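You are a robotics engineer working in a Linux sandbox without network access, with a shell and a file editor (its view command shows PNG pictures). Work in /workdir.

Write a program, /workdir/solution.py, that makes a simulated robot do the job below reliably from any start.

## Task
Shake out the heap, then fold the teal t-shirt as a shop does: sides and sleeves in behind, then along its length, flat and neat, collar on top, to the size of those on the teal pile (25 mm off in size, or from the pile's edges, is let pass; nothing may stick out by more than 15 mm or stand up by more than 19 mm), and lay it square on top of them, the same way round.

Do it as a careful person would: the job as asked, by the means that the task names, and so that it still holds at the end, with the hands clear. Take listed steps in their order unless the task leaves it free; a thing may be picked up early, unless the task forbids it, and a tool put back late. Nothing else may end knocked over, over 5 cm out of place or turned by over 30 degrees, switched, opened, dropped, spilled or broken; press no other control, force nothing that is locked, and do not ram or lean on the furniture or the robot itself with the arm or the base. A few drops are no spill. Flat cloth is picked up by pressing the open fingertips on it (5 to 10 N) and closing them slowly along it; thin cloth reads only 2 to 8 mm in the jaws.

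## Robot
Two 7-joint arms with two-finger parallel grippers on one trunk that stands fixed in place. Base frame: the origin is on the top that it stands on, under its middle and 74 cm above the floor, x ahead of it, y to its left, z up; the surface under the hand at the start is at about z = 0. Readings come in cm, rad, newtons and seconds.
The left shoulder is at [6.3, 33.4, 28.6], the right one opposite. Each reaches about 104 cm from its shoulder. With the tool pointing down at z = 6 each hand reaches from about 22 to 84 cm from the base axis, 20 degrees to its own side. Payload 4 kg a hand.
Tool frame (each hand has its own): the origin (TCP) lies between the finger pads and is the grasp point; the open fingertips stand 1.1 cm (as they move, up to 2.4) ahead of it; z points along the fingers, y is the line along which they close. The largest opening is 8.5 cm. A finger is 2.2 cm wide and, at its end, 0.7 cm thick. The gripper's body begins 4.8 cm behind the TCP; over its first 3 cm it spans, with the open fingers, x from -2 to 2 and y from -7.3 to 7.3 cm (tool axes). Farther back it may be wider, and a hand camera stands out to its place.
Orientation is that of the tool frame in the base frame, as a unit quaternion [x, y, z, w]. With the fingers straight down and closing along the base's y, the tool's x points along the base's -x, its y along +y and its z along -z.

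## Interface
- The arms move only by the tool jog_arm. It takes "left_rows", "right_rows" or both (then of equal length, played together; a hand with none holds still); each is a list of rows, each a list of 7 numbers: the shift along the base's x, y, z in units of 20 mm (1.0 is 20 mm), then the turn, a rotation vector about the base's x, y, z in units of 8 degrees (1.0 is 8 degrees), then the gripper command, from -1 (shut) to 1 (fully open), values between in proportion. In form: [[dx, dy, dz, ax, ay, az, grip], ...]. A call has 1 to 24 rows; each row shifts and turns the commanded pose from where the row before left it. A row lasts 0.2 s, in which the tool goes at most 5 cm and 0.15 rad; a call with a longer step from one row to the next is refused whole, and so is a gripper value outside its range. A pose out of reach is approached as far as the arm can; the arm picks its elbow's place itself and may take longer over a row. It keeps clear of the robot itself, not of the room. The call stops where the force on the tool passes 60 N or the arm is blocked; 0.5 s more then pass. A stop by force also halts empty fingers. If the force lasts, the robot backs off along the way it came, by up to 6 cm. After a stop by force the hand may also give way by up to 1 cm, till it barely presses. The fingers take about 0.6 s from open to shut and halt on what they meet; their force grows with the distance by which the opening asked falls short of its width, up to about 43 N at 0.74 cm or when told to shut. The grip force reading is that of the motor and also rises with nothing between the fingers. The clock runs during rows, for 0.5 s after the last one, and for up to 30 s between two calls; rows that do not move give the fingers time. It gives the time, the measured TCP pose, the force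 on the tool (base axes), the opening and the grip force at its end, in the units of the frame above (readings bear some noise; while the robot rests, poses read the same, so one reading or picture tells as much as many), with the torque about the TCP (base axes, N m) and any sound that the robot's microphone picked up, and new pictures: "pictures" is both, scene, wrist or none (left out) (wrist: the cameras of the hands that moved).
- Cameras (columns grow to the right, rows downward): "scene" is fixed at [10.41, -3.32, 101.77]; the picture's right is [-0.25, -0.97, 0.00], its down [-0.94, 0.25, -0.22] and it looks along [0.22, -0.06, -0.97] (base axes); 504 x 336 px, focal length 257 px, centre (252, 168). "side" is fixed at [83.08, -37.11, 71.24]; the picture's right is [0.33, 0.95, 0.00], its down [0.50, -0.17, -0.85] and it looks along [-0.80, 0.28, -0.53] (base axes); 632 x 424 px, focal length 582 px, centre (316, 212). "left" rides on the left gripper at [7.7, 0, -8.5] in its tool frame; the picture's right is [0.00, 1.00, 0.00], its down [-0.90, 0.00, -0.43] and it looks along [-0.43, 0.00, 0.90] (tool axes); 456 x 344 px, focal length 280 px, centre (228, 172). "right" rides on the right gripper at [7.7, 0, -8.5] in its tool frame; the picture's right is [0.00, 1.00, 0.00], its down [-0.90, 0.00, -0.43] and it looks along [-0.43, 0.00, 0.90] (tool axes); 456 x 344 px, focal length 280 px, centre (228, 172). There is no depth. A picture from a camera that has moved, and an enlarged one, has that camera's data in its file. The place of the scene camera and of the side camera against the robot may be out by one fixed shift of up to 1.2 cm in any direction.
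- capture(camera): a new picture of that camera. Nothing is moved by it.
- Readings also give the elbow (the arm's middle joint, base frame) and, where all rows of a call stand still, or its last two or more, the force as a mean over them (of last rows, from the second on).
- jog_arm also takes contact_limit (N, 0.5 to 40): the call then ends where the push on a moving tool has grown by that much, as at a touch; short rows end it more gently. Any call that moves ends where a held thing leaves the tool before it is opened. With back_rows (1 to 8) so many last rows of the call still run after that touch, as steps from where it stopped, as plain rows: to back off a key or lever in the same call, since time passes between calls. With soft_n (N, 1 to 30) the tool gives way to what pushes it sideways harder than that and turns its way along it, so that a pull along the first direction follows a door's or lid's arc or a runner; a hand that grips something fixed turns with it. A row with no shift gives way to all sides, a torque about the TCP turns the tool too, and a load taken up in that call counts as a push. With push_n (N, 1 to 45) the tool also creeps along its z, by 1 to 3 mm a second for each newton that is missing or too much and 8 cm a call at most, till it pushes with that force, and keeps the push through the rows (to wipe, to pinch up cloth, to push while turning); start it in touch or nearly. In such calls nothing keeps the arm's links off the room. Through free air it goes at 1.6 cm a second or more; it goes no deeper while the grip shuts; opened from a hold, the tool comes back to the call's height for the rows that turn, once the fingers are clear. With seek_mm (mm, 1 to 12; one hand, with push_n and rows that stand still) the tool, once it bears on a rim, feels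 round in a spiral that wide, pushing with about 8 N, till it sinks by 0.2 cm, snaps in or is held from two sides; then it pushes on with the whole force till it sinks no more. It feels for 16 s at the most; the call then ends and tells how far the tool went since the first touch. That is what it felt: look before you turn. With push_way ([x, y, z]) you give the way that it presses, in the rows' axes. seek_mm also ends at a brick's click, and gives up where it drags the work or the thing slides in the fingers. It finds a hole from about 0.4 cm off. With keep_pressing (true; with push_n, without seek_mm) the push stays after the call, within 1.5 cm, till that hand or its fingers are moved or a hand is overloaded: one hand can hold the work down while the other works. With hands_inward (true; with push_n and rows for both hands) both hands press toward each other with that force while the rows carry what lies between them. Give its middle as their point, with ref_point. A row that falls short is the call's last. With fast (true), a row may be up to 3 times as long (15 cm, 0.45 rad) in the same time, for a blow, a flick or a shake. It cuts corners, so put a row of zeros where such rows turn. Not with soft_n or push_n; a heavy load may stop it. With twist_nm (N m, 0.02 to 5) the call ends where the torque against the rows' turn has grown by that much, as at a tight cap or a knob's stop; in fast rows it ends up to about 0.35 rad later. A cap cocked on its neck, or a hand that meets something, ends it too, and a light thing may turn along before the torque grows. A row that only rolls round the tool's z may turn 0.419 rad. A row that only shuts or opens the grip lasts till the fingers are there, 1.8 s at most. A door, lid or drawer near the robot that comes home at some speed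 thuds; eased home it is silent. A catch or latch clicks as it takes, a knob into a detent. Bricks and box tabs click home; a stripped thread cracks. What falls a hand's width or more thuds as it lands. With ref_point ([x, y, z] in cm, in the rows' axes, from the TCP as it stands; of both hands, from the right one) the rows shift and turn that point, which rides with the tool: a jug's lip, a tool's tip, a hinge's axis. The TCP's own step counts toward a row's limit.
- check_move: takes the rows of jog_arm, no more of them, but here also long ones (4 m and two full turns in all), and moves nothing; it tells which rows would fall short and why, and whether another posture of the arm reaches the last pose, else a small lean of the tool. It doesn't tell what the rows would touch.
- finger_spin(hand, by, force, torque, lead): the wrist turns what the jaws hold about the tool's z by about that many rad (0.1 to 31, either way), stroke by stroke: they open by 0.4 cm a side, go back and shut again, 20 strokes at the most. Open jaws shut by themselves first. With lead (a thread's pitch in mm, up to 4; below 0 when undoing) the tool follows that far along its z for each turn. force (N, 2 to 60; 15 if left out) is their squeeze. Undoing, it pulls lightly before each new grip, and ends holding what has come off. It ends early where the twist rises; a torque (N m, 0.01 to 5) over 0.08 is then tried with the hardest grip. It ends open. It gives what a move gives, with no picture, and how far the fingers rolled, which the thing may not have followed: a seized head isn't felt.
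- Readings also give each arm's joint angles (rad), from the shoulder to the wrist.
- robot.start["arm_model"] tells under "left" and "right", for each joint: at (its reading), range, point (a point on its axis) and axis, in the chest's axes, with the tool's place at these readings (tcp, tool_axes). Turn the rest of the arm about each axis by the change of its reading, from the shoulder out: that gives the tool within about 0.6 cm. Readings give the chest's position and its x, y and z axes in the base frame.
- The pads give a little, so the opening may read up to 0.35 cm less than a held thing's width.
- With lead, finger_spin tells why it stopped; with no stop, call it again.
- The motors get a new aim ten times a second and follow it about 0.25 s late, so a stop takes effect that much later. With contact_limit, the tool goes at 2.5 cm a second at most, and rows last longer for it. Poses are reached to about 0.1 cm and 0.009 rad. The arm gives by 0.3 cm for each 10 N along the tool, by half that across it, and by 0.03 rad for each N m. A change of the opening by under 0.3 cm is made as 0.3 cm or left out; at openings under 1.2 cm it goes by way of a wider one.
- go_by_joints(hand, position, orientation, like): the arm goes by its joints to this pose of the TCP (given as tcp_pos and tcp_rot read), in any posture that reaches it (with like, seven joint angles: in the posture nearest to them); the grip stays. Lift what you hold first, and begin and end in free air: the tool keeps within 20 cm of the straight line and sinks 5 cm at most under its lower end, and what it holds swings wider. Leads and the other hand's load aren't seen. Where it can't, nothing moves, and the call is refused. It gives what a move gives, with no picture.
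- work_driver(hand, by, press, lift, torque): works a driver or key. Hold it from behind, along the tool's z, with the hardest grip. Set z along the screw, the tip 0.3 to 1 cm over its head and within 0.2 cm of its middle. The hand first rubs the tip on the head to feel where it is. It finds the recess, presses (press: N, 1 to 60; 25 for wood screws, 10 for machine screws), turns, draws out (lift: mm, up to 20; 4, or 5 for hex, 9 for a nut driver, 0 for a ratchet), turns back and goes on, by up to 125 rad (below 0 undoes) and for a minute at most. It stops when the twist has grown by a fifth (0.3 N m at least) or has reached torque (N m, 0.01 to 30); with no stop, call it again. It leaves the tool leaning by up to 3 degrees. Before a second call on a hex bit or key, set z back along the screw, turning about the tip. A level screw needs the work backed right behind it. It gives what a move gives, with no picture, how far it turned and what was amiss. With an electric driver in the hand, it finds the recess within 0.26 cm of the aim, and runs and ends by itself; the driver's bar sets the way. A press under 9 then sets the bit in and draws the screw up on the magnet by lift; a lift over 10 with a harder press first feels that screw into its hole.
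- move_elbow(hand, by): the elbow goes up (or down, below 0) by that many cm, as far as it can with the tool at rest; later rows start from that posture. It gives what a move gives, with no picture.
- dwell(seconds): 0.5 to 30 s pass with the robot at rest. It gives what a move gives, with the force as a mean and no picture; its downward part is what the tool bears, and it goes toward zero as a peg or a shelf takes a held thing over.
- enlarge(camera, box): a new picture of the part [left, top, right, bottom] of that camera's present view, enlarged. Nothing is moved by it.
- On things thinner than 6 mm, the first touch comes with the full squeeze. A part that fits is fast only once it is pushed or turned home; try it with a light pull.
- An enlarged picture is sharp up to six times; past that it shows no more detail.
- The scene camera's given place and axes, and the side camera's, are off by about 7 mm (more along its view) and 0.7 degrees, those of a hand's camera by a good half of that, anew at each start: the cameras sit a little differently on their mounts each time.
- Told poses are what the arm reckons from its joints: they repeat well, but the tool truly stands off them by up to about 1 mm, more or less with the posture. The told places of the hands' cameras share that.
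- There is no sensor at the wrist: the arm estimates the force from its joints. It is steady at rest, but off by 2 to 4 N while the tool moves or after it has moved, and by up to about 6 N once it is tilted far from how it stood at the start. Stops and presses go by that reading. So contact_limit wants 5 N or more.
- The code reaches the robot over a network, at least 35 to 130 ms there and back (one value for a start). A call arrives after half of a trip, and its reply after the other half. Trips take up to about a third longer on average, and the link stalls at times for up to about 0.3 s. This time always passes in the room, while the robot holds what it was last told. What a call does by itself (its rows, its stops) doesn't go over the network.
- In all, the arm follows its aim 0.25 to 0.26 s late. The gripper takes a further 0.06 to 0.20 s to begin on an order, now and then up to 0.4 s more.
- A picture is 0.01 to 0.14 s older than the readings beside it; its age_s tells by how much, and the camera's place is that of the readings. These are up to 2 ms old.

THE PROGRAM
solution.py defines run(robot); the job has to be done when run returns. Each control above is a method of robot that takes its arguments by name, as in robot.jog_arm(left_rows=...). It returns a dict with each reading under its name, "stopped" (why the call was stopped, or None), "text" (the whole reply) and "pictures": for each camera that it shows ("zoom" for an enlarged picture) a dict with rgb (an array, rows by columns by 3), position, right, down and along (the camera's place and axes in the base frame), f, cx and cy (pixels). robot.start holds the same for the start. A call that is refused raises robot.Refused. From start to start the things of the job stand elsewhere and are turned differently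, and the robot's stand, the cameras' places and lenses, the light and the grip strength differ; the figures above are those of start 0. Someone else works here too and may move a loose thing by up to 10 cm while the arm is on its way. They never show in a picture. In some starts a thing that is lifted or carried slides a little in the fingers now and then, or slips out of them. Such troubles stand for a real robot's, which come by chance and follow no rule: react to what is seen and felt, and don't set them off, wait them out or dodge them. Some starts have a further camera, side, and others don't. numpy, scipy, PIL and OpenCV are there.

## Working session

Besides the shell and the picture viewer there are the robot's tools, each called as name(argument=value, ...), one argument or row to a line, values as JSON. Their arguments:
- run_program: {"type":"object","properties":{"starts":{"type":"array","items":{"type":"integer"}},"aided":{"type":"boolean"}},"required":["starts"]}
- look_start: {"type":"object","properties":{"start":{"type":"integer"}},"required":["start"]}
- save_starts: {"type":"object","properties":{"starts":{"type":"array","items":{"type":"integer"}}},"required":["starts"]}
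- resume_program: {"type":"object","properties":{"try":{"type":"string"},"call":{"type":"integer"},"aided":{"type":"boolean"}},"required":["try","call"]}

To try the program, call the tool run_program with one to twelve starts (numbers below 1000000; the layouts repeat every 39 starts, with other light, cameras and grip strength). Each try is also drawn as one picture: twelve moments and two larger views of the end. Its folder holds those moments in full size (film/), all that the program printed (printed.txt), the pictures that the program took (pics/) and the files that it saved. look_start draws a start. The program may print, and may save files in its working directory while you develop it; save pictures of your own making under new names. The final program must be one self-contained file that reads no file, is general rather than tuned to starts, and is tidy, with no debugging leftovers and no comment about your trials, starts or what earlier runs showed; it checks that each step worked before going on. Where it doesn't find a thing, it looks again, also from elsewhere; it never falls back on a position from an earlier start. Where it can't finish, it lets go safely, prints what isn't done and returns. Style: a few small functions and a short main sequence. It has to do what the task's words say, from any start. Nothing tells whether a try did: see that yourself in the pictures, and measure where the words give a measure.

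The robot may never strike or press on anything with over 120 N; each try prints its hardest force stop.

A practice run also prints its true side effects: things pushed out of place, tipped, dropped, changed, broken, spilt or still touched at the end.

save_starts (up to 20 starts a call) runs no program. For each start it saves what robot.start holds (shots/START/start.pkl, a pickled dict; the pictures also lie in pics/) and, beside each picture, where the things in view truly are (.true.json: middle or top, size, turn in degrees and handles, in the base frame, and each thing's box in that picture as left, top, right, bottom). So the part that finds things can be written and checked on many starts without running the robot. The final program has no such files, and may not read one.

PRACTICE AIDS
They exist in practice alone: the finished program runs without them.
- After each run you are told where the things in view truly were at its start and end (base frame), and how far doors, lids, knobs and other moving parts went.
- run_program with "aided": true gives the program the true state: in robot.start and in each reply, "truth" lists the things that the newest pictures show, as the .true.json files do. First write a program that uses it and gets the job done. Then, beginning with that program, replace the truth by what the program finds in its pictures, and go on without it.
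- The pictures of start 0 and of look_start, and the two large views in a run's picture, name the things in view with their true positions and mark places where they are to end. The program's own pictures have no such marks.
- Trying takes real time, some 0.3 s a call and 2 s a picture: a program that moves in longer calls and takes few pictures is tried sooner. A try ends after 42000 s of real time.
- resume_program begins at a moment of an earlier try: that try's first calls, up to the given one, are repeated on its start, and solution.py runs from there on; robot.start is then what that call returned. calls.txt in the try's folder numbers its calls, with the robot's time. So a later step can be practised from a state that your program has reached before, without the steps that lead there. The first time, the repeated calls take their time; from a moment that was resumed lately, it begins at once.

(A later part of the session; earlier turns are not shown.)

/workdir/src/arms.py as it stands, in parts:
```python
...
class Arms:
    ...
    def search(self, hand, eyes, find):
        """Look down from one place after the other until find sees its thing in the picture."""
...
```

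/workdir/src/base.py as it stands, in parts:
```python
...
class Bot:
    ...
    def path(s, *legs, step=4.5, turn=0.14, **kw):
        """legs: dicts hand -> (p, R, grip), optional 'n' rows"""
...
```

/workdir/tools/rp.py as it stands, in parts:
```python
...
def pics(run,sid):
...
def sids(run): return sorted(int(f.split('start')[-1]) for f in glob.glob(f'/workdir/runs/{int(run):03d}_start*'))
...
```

View /workdir/view/a.png

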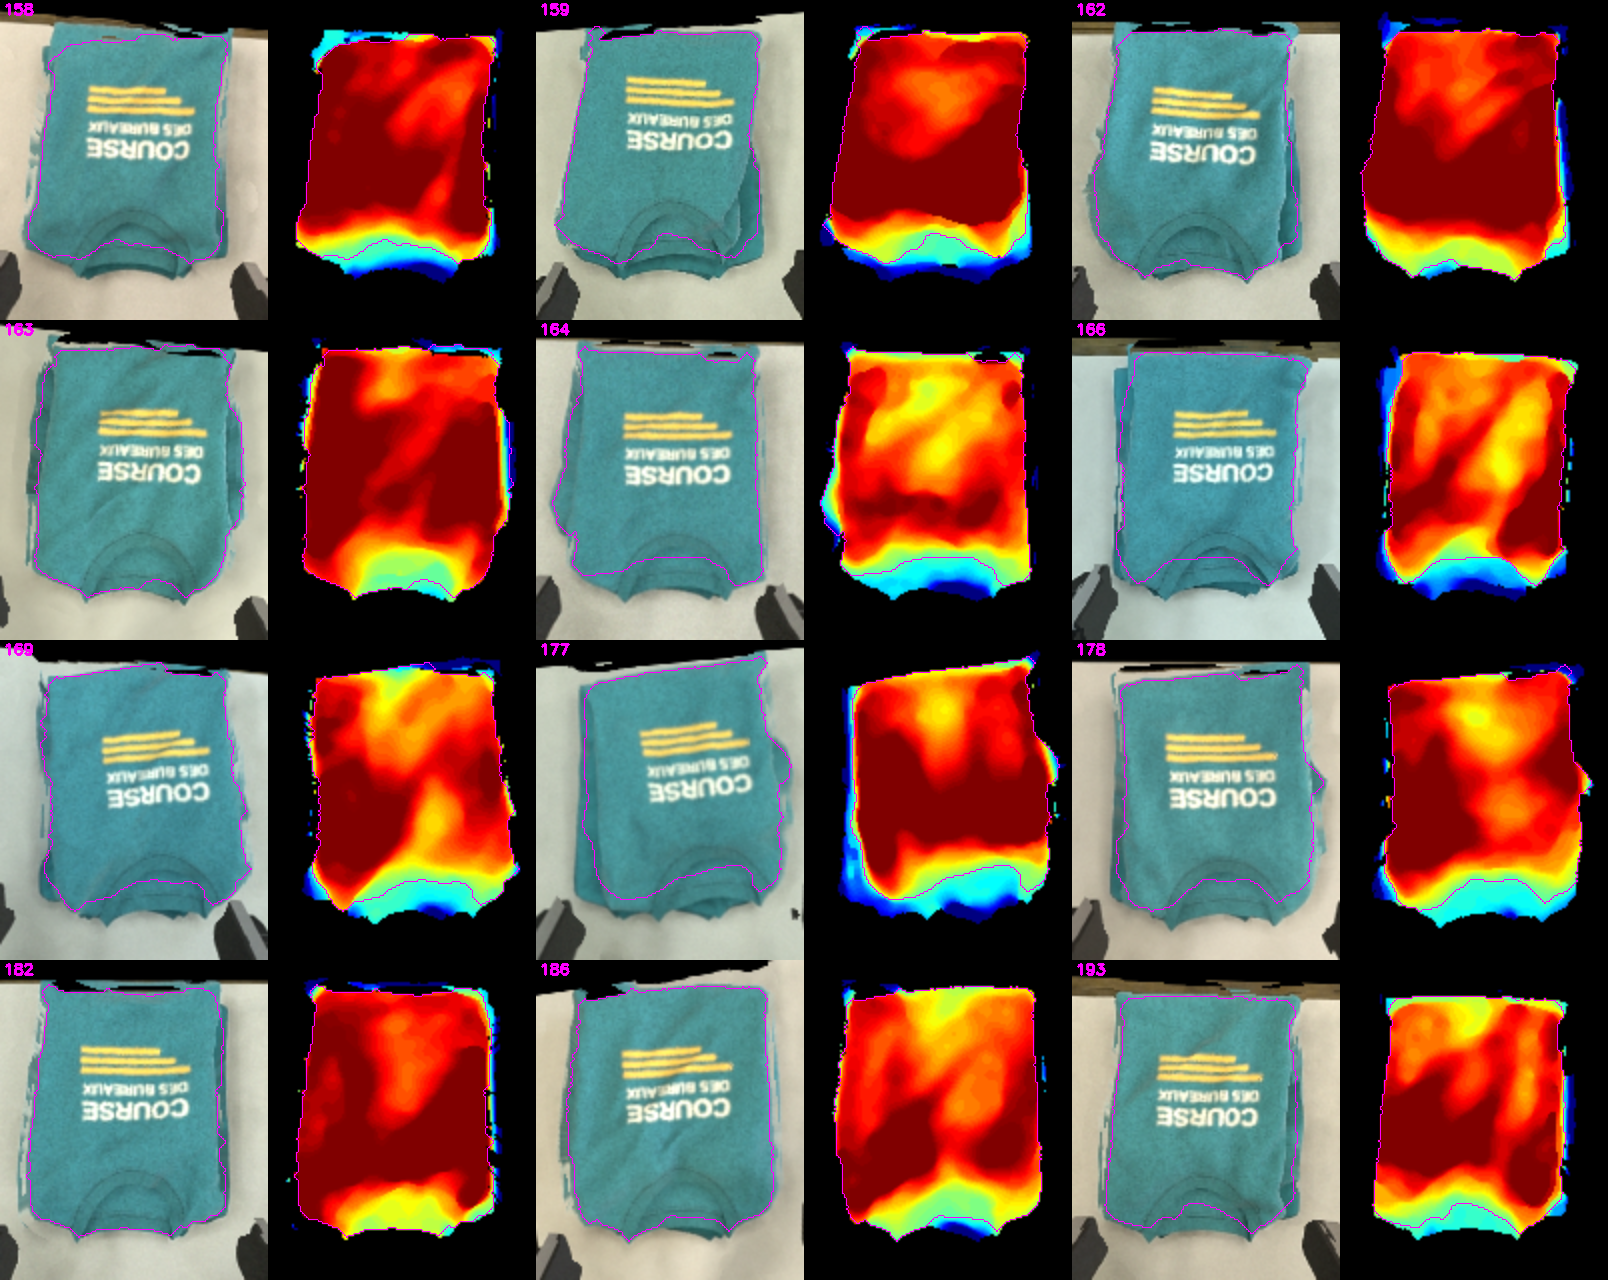

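```bash
cd /workdir; cat > tools/summ.py <<'E'
"""one line a try: strip, packet, first and last measures"""
import sys,re,numpy as np; sys.path.insert(0,'/workdir/tools')
from rp import pics,sids
for run in sys.argv[1:]:
  R=[]
  for sid in sids(run):
    log=open(f'/workdir/runs/{int(run):03d}_start{sid}/log.txt').read()
    s=re.search(r'## strip .* sides=(.*)',log); p=re.search(r'## packet box=\{middle=(\[.*?\]) heading=(\S+) length=(\S+) width=(\S+)\}',log)
    M=[{k:float(v) for k,v in (x.split('=') for x in m.split())} for m in re.findall(r'## measures (.*)',log)]
    if not M: continue
    S=np.array(eval(s.group(1))); w=S[:,1]-S[:,0]; v=re.search(r'## variant (.*)',log)
    H=[x[2] for x in pics(run,sid) if re.search('^tidy',x[0]) and x[2]]
    gap=np.linalg.norm(np.subtract(*H[0]['own_corners'][:2])) if H else np.nan
    f=lambda m:f"L{m['left_side']:5.1f} R{m['right_side']:5.1f} W{m['width']:5.1f} O{m['outline']:4.1f} H{m['height']:4.1f}"
    print(run,sid,f"strip {w[0]:.1f} {w[1]:.1f} {w[3]:.1f} {w[4]:.1f} packet {p.group(3)} {p.group(4)} gap {gap:.1f} |",f(M[0]),'|',f(M[-1]),f"len{M[-1]['length']:5.1f} fold{M[-1]['fold']:5.1f} col{M[-1]['collar']:5.1f} T{M[-1]['turn']:5.1f}",'top',H[-1]['top'] if H else '',re.sub("[{}' ]",'',v.group(1)) if v else '')
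    R.append([w[0],w[4],float(p.group(3)),float(p.group(4)),gap]+[M[k][n] for k in (0,-1) for n in ('left_side','right_side','width','outline')]+[M[-1][n] for n in ('length','fold','collar','turn')])
  print('mean',np.nanmean(R,0).round(1).tolist()); print('sd  ',np.nanstd(R,0).round(1).tolist())
E
python tools/summ.py 021 022 023 2>/dev/null; cat tools/fake.py
```

```text
021 117 strip 25.9 26.5 26.5 25.9 packet 34.81 28.72 gap nan | L  0.8 R  2.1 W  2.4 O 1.5 H 2.1 | L  1.1 R  2.5 W  3.3 O 1.0 H 0.9 len  0.5 fold -0.9 col -2.0 T -5.2 top  
021 122 strip 27.0 27.0 26.1 26.1 packet 35.05 28.69 gap nan | L  2.3 R  2.7 W  3.8 O 1.4 H 1.9 | L  2.0 R  2.1 W  3.2 O 0.8 H 0.9 len  0.8 fold  0.6 col -0.8 T  4.6 top  
021 126 strip 27.3 27.0 27.4 26.1 packet 36.05 29.02 gap nan | L  0.8 R  0.3 W  0.7 O 0.6 H 2.5 | L  1.4 R  0.9 W  1.6 O 0.6 H 0.7 len  0.7 fold  0.4 col -0.8 T  0.7 top  
021 132 strip 26.4 26.7 27.0 26.7 packet 37.24 29.02 gap nan | L  2.4 R  2.5 W  3.9 O 1.5 H 2.2 | L  2.6 R  2.5 W  4.2 O 1.5 H 1.1 len -0.2 fold  0.6 col  0.2 T  4.2 top  
021 133 strip 27.1 26.7 25.5 24.9 packet 34.55 27.43 gap nan | L  1.9 R  1.1 W  2.6 O 0.5 H 1.6 | L  1.6 R  1.6 W  2.9 O 0.4 H 1.0 len -0.2 fold  1.0 col  0.5 T  1.2 top  
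021 134 strip 26.1 26.4 26.1 25.5 packet 34.76 27.14 gap nan | L  0.3 R  1.3 W  0.9 O 0.4 H 1.1 | L  0.3 R  1.6 W  1.5 O 0.8 H 0.8 len -0.1 fold  0.9 col  0.5 T  2.2 top  
021 136 strip 25.5 25.9 25.5 25.0 packet 34.69 27.58 gap nan | L  0.1 R  2.3 W  1.8 O 1.0 H 1.5 | L  0.4 R  2.6 W  2.1 O 0.9 H 0.9 len  0.3 fold  1.4 col  0.5 T  1.7 top  
021 138 strip 27.7 28.2 26.8 26.2 packet 37.44 28.7 gap nan | L  2.3 R  0.6 W  1.7 O 1.0 H 2.7 | L  3.2 R  0.9 W  2.9 O 0.8 H 2.2 len  1.9 fold  0.3 col -2.2 T -6.2 top  
021 148 strip 26.6 26.8 26.6 26.1 packet 35.7 28.27 gap nan | L  0.5 R  2.1 W  1.9 O 1.1 H 2.0 | L  1.1 R  2.7 W  2.8 O 1.0 H 0.9 len  1.4 fold  1.0 col -1.0 T -2.7 top  
021 153 strip 25.8 25.8 25.5 24.9 packet 34.94 27.87 gap nan | L -0.3 R  0.7 W -0.3 O 0.7 H 1.9 | L  0.2 R  1.2 W  0.3 O 0.9 H 1.2 len  0.7 fold  0.1 col -1.2 T -1.5 top  
021 155 strip 27.9 27.3 27.0 26.1 packet 36.96 29.98 gap nan | L  1.9 R  1.1 W  2.7 O 1.0 H 2.1 | L  1.9 R  1.4 W  3.0 O 0.8 H 1.2 len  0.6 fold  0.7 col -0.6 T -1.3 top  
mean [26.7, 25.8, 35.7, 28.4, nan, 1.2, 1.5, 2.0, 1.0, 1.4, 1.8, 2.5, 0.9, 0.6, 0.5, -0.6, -0.2]
sd   [0.8, 0.6, 1.0, 0.8, nan, 1.0, 0.8, 1.2, 0.4, 0.9, 0.6, 1.0, 0.3, 0.6, 0.6, 0.9, 3.4]
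022 158 strip 25.5 25.2 24.6 24.7 packet 34.32 26.26 gap nan | L  1.8 R -0.5 W  1.0 O 1.1 H 1.7 | L  2.7 R -0.2 W  1.6 O 0.9 H 0.8 len -0.4 fold  0.9 col  0.6 T -3.2 top  
022 159 strip 24.9 25.5 24.9 24.6 packet 34.87 26.3 gap nan | L  2.5 R -0.7 W  0.9 O 0.7 H 3.0 | L  2.5 R -0.1 W  1.2 O 0.6 H 1.2 len -1.8 fold  0.4 col  1.6 T -1.9 top  
022 162 strip 24.6 25.2 24.9 24.6 packet 37.18 27.37 gap nan | L  2.6 R -0.6 W  1.5 O 1.1 H 2.7 | L  2.6 R -0.8 W  1.5 O 0.9 H 1.1 len  0.9 fold  1.1 col -0.4 T -6.0 top  
022 163 strip 25.0 25.5 25.5 25.8 packet 36.78 28.17 gap nan | L  0.5 R  2.4 W  2.3 O 1.4 H 2.1 | L  0.8 R  2.4 W  2.9 O 1.2 H 1.0 len  1.0 fold  1.4 col -0.1 T -2.5 top  
022 164 strip 25.5 25.5 24.7 25.2 packet 34.92 26.81 gap nan | L  3.5 R -0.3 W  2.4 O 1.7 H 1.4 | L  3.5 R  0.3 W  3.3 O 1.8 H 1.0 len  0.6 fold  0.9 col -0.3 T -1.1 top  
022 166 strip 25.3 25.6 25.7 25.2 packet 34.67 26.68 gap nan | L -0.8 R  0.5 W -1.3 O 0.9 H 1.9 | L -0.5 R  1.1 W -0.7 O 0.6 H 0.7 len -0.1 fold  0.6 col  0.1 T -2.4 top  
022 169 strip 24.6 25.3 26.1 25.8 packet 36.33 27.88 gap nan | L -0.1 R  3.6 W  2.5 O 1.2 H 1.7 | L -0.1 R  3.6 W  2.5 O 0.8 H 1.0 len  0.9 fold  1.1 col -0.5 T  4.2 top  
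022 177 strip 25.3 25.3 25.6 25.1 packet 35.85 27.56 gap nan | L -1.1 R  4.1 W  2.4 O 2.3 H 2.2 | L -1.1 R  4.1 W  2.1 O 2.2 H 0.9 len  0.6 fold  1.9 col  0.7 T  7.3 top  
022 178 strip 25.6 26.0 25.9 25.3 packet 35.21 28.51 gap nan | L -0.8 R  3.5 W  0.9 O 2.1 H 2.3 | L -0.5 R  2.3 W  1.2 O 0.6 H 1.0 len  0.5 fold  0.5 col -0.6 T  1.4 top  
022 182 strip 25.2 25.2 24.5 25.2 packet 36.33 27.13 gap nan | L  1.4 R -0.6 W  0.3 O 0.6 H 2.6 | L  2.0 R -0.8 W  0.9 O 0.7 H 1.0 len -0.2 fold  0.1 col -0.2 T  0.6 top  
022 186 strip 27.3 27.7 26.4 25.5 packet 36.35 28.83 gap nan | L  1.2 R  1.3 W  2.0 O 0.8 H 1.9 | L  1.2 R  1.6 W  2.3 O 0.9 H 0.9 len  0.5 fold  1.2 col  0.1 T  4.1 top  
022 193 strip 24.6 25.5 25.2 24.3 packet 34.62 27.21 gap nan | L  1.0 R -0.1 W -0.1 O 0.5 H 1.8 | L  1.0 R  0.5 W  0.5 O 0.8 H 0.9 len  0.2 fold  0.1 col -0.7 T -0.4 top  
mean [25.3, 25.1, 35.6, 27.4, nan, 1.0, 1.1, 1.2, 1.2, 1.2, 1.2, 1.6, 1.0, 0.2, 0.8, 0.0, 0.0]
sd   [0.7, 0.5, 0.9, 0.8, nan, 1.4, 1.8, 1.1, 0.6, 1.5, 1.6, 1.0, 0.5, 0.8, 0.5, 0.7, 3.6]
023 195 strip 24.5 24.7 24.1 23.3 packet 32.77 25.78 gap 12.5 | L -0.2 R -0.1 W -0.9 O 0.9 H 1.3 | L -0.2 R -0.4 W -1.2 O 0.4 H 0.8 len -2.1 fold -2.4 col -0.9 T -1.8 top 7.4 press:p,inset:1.1,push:6,lead:10.5,layout:0
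023 202 strip 26.1 26.1 25.5 25.5 packet 36.67 27.82 gap 17.0 | L  0.9 R  0.7 W  0.7 O 1.0 H 1.8 | L  0.6 R  1.0 W  1.0 O 0.9 H 1.2 len  1.0 fold -0.0 col -1.6 T -7.0 top 7.3 press:p,inset:1.8,push:4,lead:10.5,layout:7
023 203 strip 25.5 25.5 23.7 23.4 packet 34.3 26.25 gap 15.1 | L  0.6 R -0.2 W -0.3 O 0.4 H 1.4 | L  0.8 R  0.1 W  0.6 O 0.6 H 0.8 len  1.4 fold  0.3 col -1.7 T -1.2 top 7.0 press:sp,inset:1.1,push:4,lead:10.5,layout:8
023 204 strip 24.9 25.2 24.9 25.2 packet 35.41 27.94 gap 17.9 | L -0.2 R  1.1 W  0.2 O 0.6 H 1.7 | L  0.1 R  1.7 W  1.1 O 0.9 H 1.2 len -0.0 fold -0.6 col -1.1 T  0.5 top 7.0 press:s,inset:1.8,push:8,lead:10.5,layout:9
023 208 strip 24.6 24.7 24.6 25.6 packet 34.98 27.24 gap 15.1 | L  0.4 R  1.1 W  0.9 O 0.8 H 1.8 | L  0.4 R  1.1 W  0.9 O 0.9 H 0.9 len -0.4 fold -1.1 col -1.3 T -4.7 top 7.3 press:p,inset:1.1,push:8,lead:10.5,layout:13
023 211 strip 25.8 25.6 25.2 25.8 packet 36.87 27.7 gap 19.5 | L  2.6 R -0.2 W  1.8 O 1.5 H 1.7 | L  2.4 R  0.7 W  2.1 O 1.4 H 1.0 len  0.9 fold  0.1 col -1.4 T -2.3 top 7.1 press:sp,inset:1.8,push:6,lead:8,layout:16
023 214 strip 24.4 24.6 25.5 25.2 packet 35.19 26.77 gap 19.9 | L  1.5 R -0.2 W  0.6 O 0.6 H 1.9 | L  1.5 R -0.2 W  0.6 O 0.8 H 1.0 len  0.8 fold -0.3 col -1.8 T -2.2 top 7.1 press:p,inset:0.5,push:6,lead:8,layout:19
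023 217 strip 24.5 25.4 25.4 25.6 packet 33.93 27.03 gap 14.7 | L -0.9 R  2.5 W  0.6 O 1.2 H 1.5 | L -0.3 R  1.6 W  0.6 O 0.9 H 1.3 len  0.5 fold -0.6 col -1.6 T  1.7 top 7.3 press:s,inset:1.1,push:6,lead:8,layout:22
023 225 strip 26.1 25.8 25.8 25.8 packet 34.97 27.53 gap 22.2 | L  0.9 R  1.3 W  1.8 O 1.2 H 2.1 | L  1.2 R  1.9 W  2.1 O 1.4 H 1.1 len  0.4 fold -0.9 col -1.9 T -1.7 top 7.7 press:sp,inset:0.5,push:6,lead:10.5,layout:30
mean [25.2, 25.0, 35.0, 27.1, 17.1, 0.6, 0.6, 0.6, 0.9, 0.7, 0.8, 0.9, 0.9, 0.3, -0.6, -1.5, -2.1]
sd   [0.7, 0.9, 1.2, 0.7, 2.9, 1.0, 0.9, 0.8, 0.3, 0.8, 0.8, 0.9, 0.3, 1.0, 0.8, 0.3, 2.4]
"""kinematic dry run with schematic pictures: checks that code runs, poses have margin and arms keep apart"""
import sys,pickle,numpy as np,os,json,glob,cv2
sys.path.insert(0,'/workdir/tools'); from common import project
from scipy.spatial.transform import Rotation as Rot
os.makedirs('/tmp/dry',exist_ok=True)
src=open('/workdir/solution.py').read()
LIM = np.array([3.05, 2.19, 3.05, 2.53, 3.05, 2.04, 3.05])
def layout(sid):
    T={'p':dict(centre={8:[50,37],25:[42.4,35]}.get(sid),yaw=88)}
    for f in glob.glob(f'/workdir/shots/{sid}/pics/*.true.json'):
        for t in json.load(open(f))['things']:
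            if t['name']=='teal t-shirt': T['s']=t
            elif t['name'].startswith('folded') and t['centre'][2]>2: T['p']=t
    return T
def balls(h,p,R):
    q=G['posture'](h,p,R); s=G['SIDE'][h]; M=R.as_matrix(); p=np.array(p); S=np.array([6,33*s,28.57]); az=-s*q[0]
    E=S+42.08*np.array([np.sin(q[1])*np.cos(az),np.sin(q[1])*np.sin(az),np.cos(q[1])]); W=p-30.95*M[:,2]
    o=[(a+(b-a)*t,r) for a,b,r in ((S*[1,1,0],S,4.6),(S,E,5.5),(E,W,4.8),(W,p-8*M[:,2],4.6)) for t in np.linspace(0,1,10)]
    o+=[(p+M@[7.7,0,-9.5],3),(p,1.5),(p+M@[0,4.5,-6],2.5),(p+M@[0,-4.5,-6],2.5)]
    return np.array([x[0] for x in o]),np.array([x[1] for x in o])
def stack():
    fr,st=sys._getframe(1),[]
    while fr: st.append(fr.f_code.co_name); fr=fr.f_back
    return st
TOP=[(2,-9.7),(0,-7.7),(1.7,-4.5),(2.2,0),(1.7,4.5),(0,7.7),(2,9.7)]
HALF=[(6.8,20.8),(17.3,36),(29.8,29.6),(28.4,24.3),(67.5,22.7)]
MIR=lambda l:[(u,-v) for u,v in l[::-1]]
STAGES=('lay_diagonal','draw_over_edge','fold_second_side','fold_length','lay_on_pile')
class R:
    dry=1
    class Refused(Exception): pass
    def __init__(s,sid):
        s.start=pickle.load(open(f'/workdir/shots/{sid}/start.pkl','rb')); s.s=dict(s.start); s.t=0; s.bad={}; T=layout(sid)
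        s.p=np.array(T['p']['centre'][:2]); s.yaw=T['p']['yaw']-90; s.far=57+5*np.ceil((s.p[0]-37.5)/5)
        s.heap=np.array(T['s']['centre'][:2]); s.tip=np.array(T['s']['own_corners'][2][:2]); s.rel={}; s.stage='heap'; s.drags=0; s.O=None
    def out(s): s.s=dict(s.s,t=round(s.t,1),text='',stopped=None); return s.s
    def flag(s,k,v,info):
        st=[x for x in stack() if x not in('flag','chk','jog_arm','call','jog','move','go_by_joints')]; i=max(i for i,x in enumerate(st) if x in('do_job','test_job')); k=('/'.join(st[:i][::-1][:3]),k)
        if k not in s.bad or v<s.bad[k][0]: s.bad[k]=(round(float(v),2),info)
    def chk(s):
        B={}
        for h in ('left','right'):
            p,R=s.s[h+'_tcp_pos'],Rot.from_quat(s.s[h+'_tcp_rot']); q=G['posture'](h,p,R); m=min((LIM-abs(q)).min(),q[3]-0.3); s.s[h+'_joint angles']=q.tolist()
            if s.t>7 and not m>0.03: s.flag('lim '+h,m if m==m else -9,(np.round(p).tolist(),np.round(q,1).tolist()))
            if s.t>7 and q[1]<-0.25 and s.s[h+'_width']==0.4 and 'overview' not in stack(): s.flag('q2 '+h,q[1],np.round(p).tolist())
            B[h]=balls(h,p,R); c,r=B[h]; g=(np.hypot(c[:,0],c[:,1])-r-np.where(c[:,2]<8,7,3)).min()
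            if s.t>7 and g<3: s.flag('pole '+h,g,np.round(p).tolist())
            g=(np.linalg.norm(c[30:,None]-c[:10],axis=2)-r[30:,None]-r[:10]).min()
            if g<3: s.flag('base '+h,g,np.round(p).tolist())
            g=(c[30:41,2]-r[30:41]).min()
            if g<1: s.flag('table '+h,g,np.round(p).tolist())
        g=(np.linalg.norm(B['left'][0][:,None]-B['right'][0],axis=2)-B['left'][1][:,None]-B['right'][1]); ij=np.unravel_index(g.argmin(),g.shape); g=g.min()
        if g<3 and s.t>7: s.flag('arms',g,[np.round(s.s[h+'_tcp_pos']).tolist() for h in B]+[int(i) for i in ij])
    def go_by_joints(s,hand,position,orientation,like=None):
        s.s=dict(s.s); s.s[hand+'_tcp_pos']=position; s.s[hand+'_tcp_rot']=orientation; s.t+=4; s.chk(); return s.out()
    def jog_arm(s,**k):
        s.s=dict(s.s); n=max(len(k.get(h+'_rows') or []) for h in ('left','right')); assert 0<n<=24
        if 'contact_limit' in k: n=n*5//9
        for i in range(n):
            for h in ('left','right'):
                rows=k.get(h+'_rows')
                if not rows: continue
                r=np.array(rows[i]); f=3 if k.get('fast') else 1
                assert np.linalg.norm(r[:3])*2<=5*f and np.radians(np.linalg.norm(r[3:6])*8)<=0.15*f and -1<=r[6]<=1,r
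                s.s[h+'_tcp_pos']=(np.array(s.s[h+'_tcp_pos'])+2*r[:3]).round(3).tolist()
                s.s[h+'_tcp_rot']=(Rot.from_rotvec(np.radians(8*r[3:6]))*Rot.from_quat(s.s[h+'_tcp_rot'])).as_quat().tolist()
                if s.s[h+'_width']<=0.4 and r[6]>-0.9 and 'set_grip' in stack():
                    st=stack(); p=np.array(s.s[h+'_tcp_pos'][:2])
                    if 'put_down' in st and 'release' in st: s.stage='heap'; s.heap=p+[12,-12]; s.tip=p; s.drags=0
                    for name in STAGES:
                        if name in st: s.stage=name; s.rel[h]=p; s.drags+=(name=='draw_over_edge' and h=='right'); break
                if 'catch_lowest' in stack(): s.drags=0; s.stage='heap'
                s.s[h+'_width']=max(0.4,(r[6]+1)*4.25); s.s[h+'_grasp_force']=30
            s.chk()
        s.t+=0.5+0.2*n; return s.out()
    def capture(s,camera):
        if camera not in('left','right'): return dict(s.out(),pictures={camera:None})
        R_=Rot.from_quat(s.s[camera+'_tcp_rot']); p=np.array(s.s[camera+'_tcp_pos'])
        c=dict(position=p+R_.apply([7.7,0,-8.5]),right=R_.apply([0,1,0]),down=R_.apply([-0.9023,0,-0.4311]),along=R_.apply([-0.4311,0,0.9023]),f=280,cx=228,cy=172)
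        im=np.full((344,456,3),(70,55,30),np.uint8); way=G['way']; TEAL=(40,125,130); YEL=(220,190,70)
        def poly(P,col):
            P=np.array(P,float); P=np.concatenate([a+(b-a)*np.linspace(0,1,20)[:,None] for a,b in zip(P,np.roll(P,-1,0))]); P=P[(P-c['position'])@c['along']>2]
            if len(P)>2: cv2.fillPoly(im,[np.int32(np.clip(project(c,P),-4000,4000)*8-4)],col,shift=3)
        def shirt(O,h,out,z,up=0):
            f=lambda l:[np.minimum(np.r_[O[:2],z]+u*way(h)+v*way(h+90),[s.far+1,99,99]) for u,v in l]
            poly(f(out),TEAL)
            if up: poly(f([(24,-8),(28.5,-8),(28.5,8),(24,8)]),YEL)
        poly([(-10,s.p[1]-97,0),(s.far,s.p[1]-97,0),(s.far,s.p[1]+25,0),(-10,s.p[1]+25,0)],(190,190,180))
        shirt(s.p-18.6*way(s.yaw)[:2],s.yaw,TOP+[(4,14.3),(37.2,14.3),(37.2,-14.3),(4,-14.3)],3.9,1)
        L=np.array(s.s['right_tcp_pos']); st=stack(); rect=lambda l:TOP+[(4,13.5),(l,13.6-l*0.028),(l,-13.6+l*0.028),(4,-13.5)]
        if 'catch_lowest' in st: L=np.array(s.s[('right' if camera=='left' else 'left')+'_tcp_pos']); poly([L,L+[9,0,-40],L+[6,0,-62],L+[4,3,-71],L+[-8,0,-55],L+[-7,0,-30]],TEAL)
        elif s.stage=='heap':
            a=G['bearing'](s.tip-s.heap); poly([np.r_[s.tip,0]]+[np.r_[s.heap,0]+11*way(a+t) for t in range(30,340,20)],TEAL)
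        elif s.stage=='lay_diagonal': shirt(s.rel['right']+[19,9],137,TOP+HALF+MIR(HALF),0.3)
        elif s.stage=='draw_over_edge' and s.drags<3: shirt(s.rel['right']+[19,-8.8],91,TOP+[(6.8,21),(67.5,22.7)]+MIR(HALF),0.3,s.drags==2)
        elif s.stage=='draw_over_edge': s.O=s.rel['right']+[13,-6]; shirt(s.O,90,TOP+[(4,13.5),(67.5,11.8)]+MIR(HALF),0.3)
        elif s.stage=='fold_second_side' and 'look' in st: shirt(s.O,90,rect(67.5),0.3)
        elif s.stage=='fold_second_side': s.O=L[:2]+[-15.5,-20.5]; shirt(s.O,82,rect(36),0.3)
        elif s.stage=='fold_length': shirt(s.O,82,rect(36.5),1.3)
        else: shirt(s.p-18.3*way(s.yaw)[:2],s.yaw,rect(36.5),6,1)
        return dict(s.out(),pictures={camera:dict(c,rgb=im)})
    def dwell(s,seconds): s.t+=seconds; return s.out()
def patch(G,r):
    old=G['Relief'].__init__
    def init(s,pics,pile):
        C=G['CELL']; way=G['way']
        s.u,s.v=np.meshgrid(np.arange(-24,24,C),np.arange(-20,20,C),indexing='ij')
        s.xyz=pile.middle+s.u[...,None]*way(pile.heading)+s.v[...,None]*way(pile.heading+90)
        s.cloth=(abs(s.u)<18.3)&(abs(s.v)<14.2); s.yellow=(abs(s.u-8)<2.2)&(abs(s.v)<8); s.z=np.where(s.cloth,3.9,0.)
        if r.stage=='lay_on_pile':
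            s.z+=2*s.cloth
            for u,v in ((-16,-12),(-16,12),(-15,0),(-10.5,-12.5),(-10.5,12.5),(-10.5,0),(10.5,12.5),(10.5,-12.5),(17,12.5),(17,-12.5),(17,0)): s.z+=0.8*(np.hypot(s.u-u,s.v-v)<0.5)
    G['Relief'].__init__=init
os.chdir('/tmp/dry')
for sid in map(int,sys.argv[1:]):
    open('log.txt','w'); G={}; exec(src,G); r=R(sid); patch(G,r); G['run'](r); print('start',sid,'time',round(r.t),r.stage)
    for k,v in r.bad.items(): print('   ',k,v)
```

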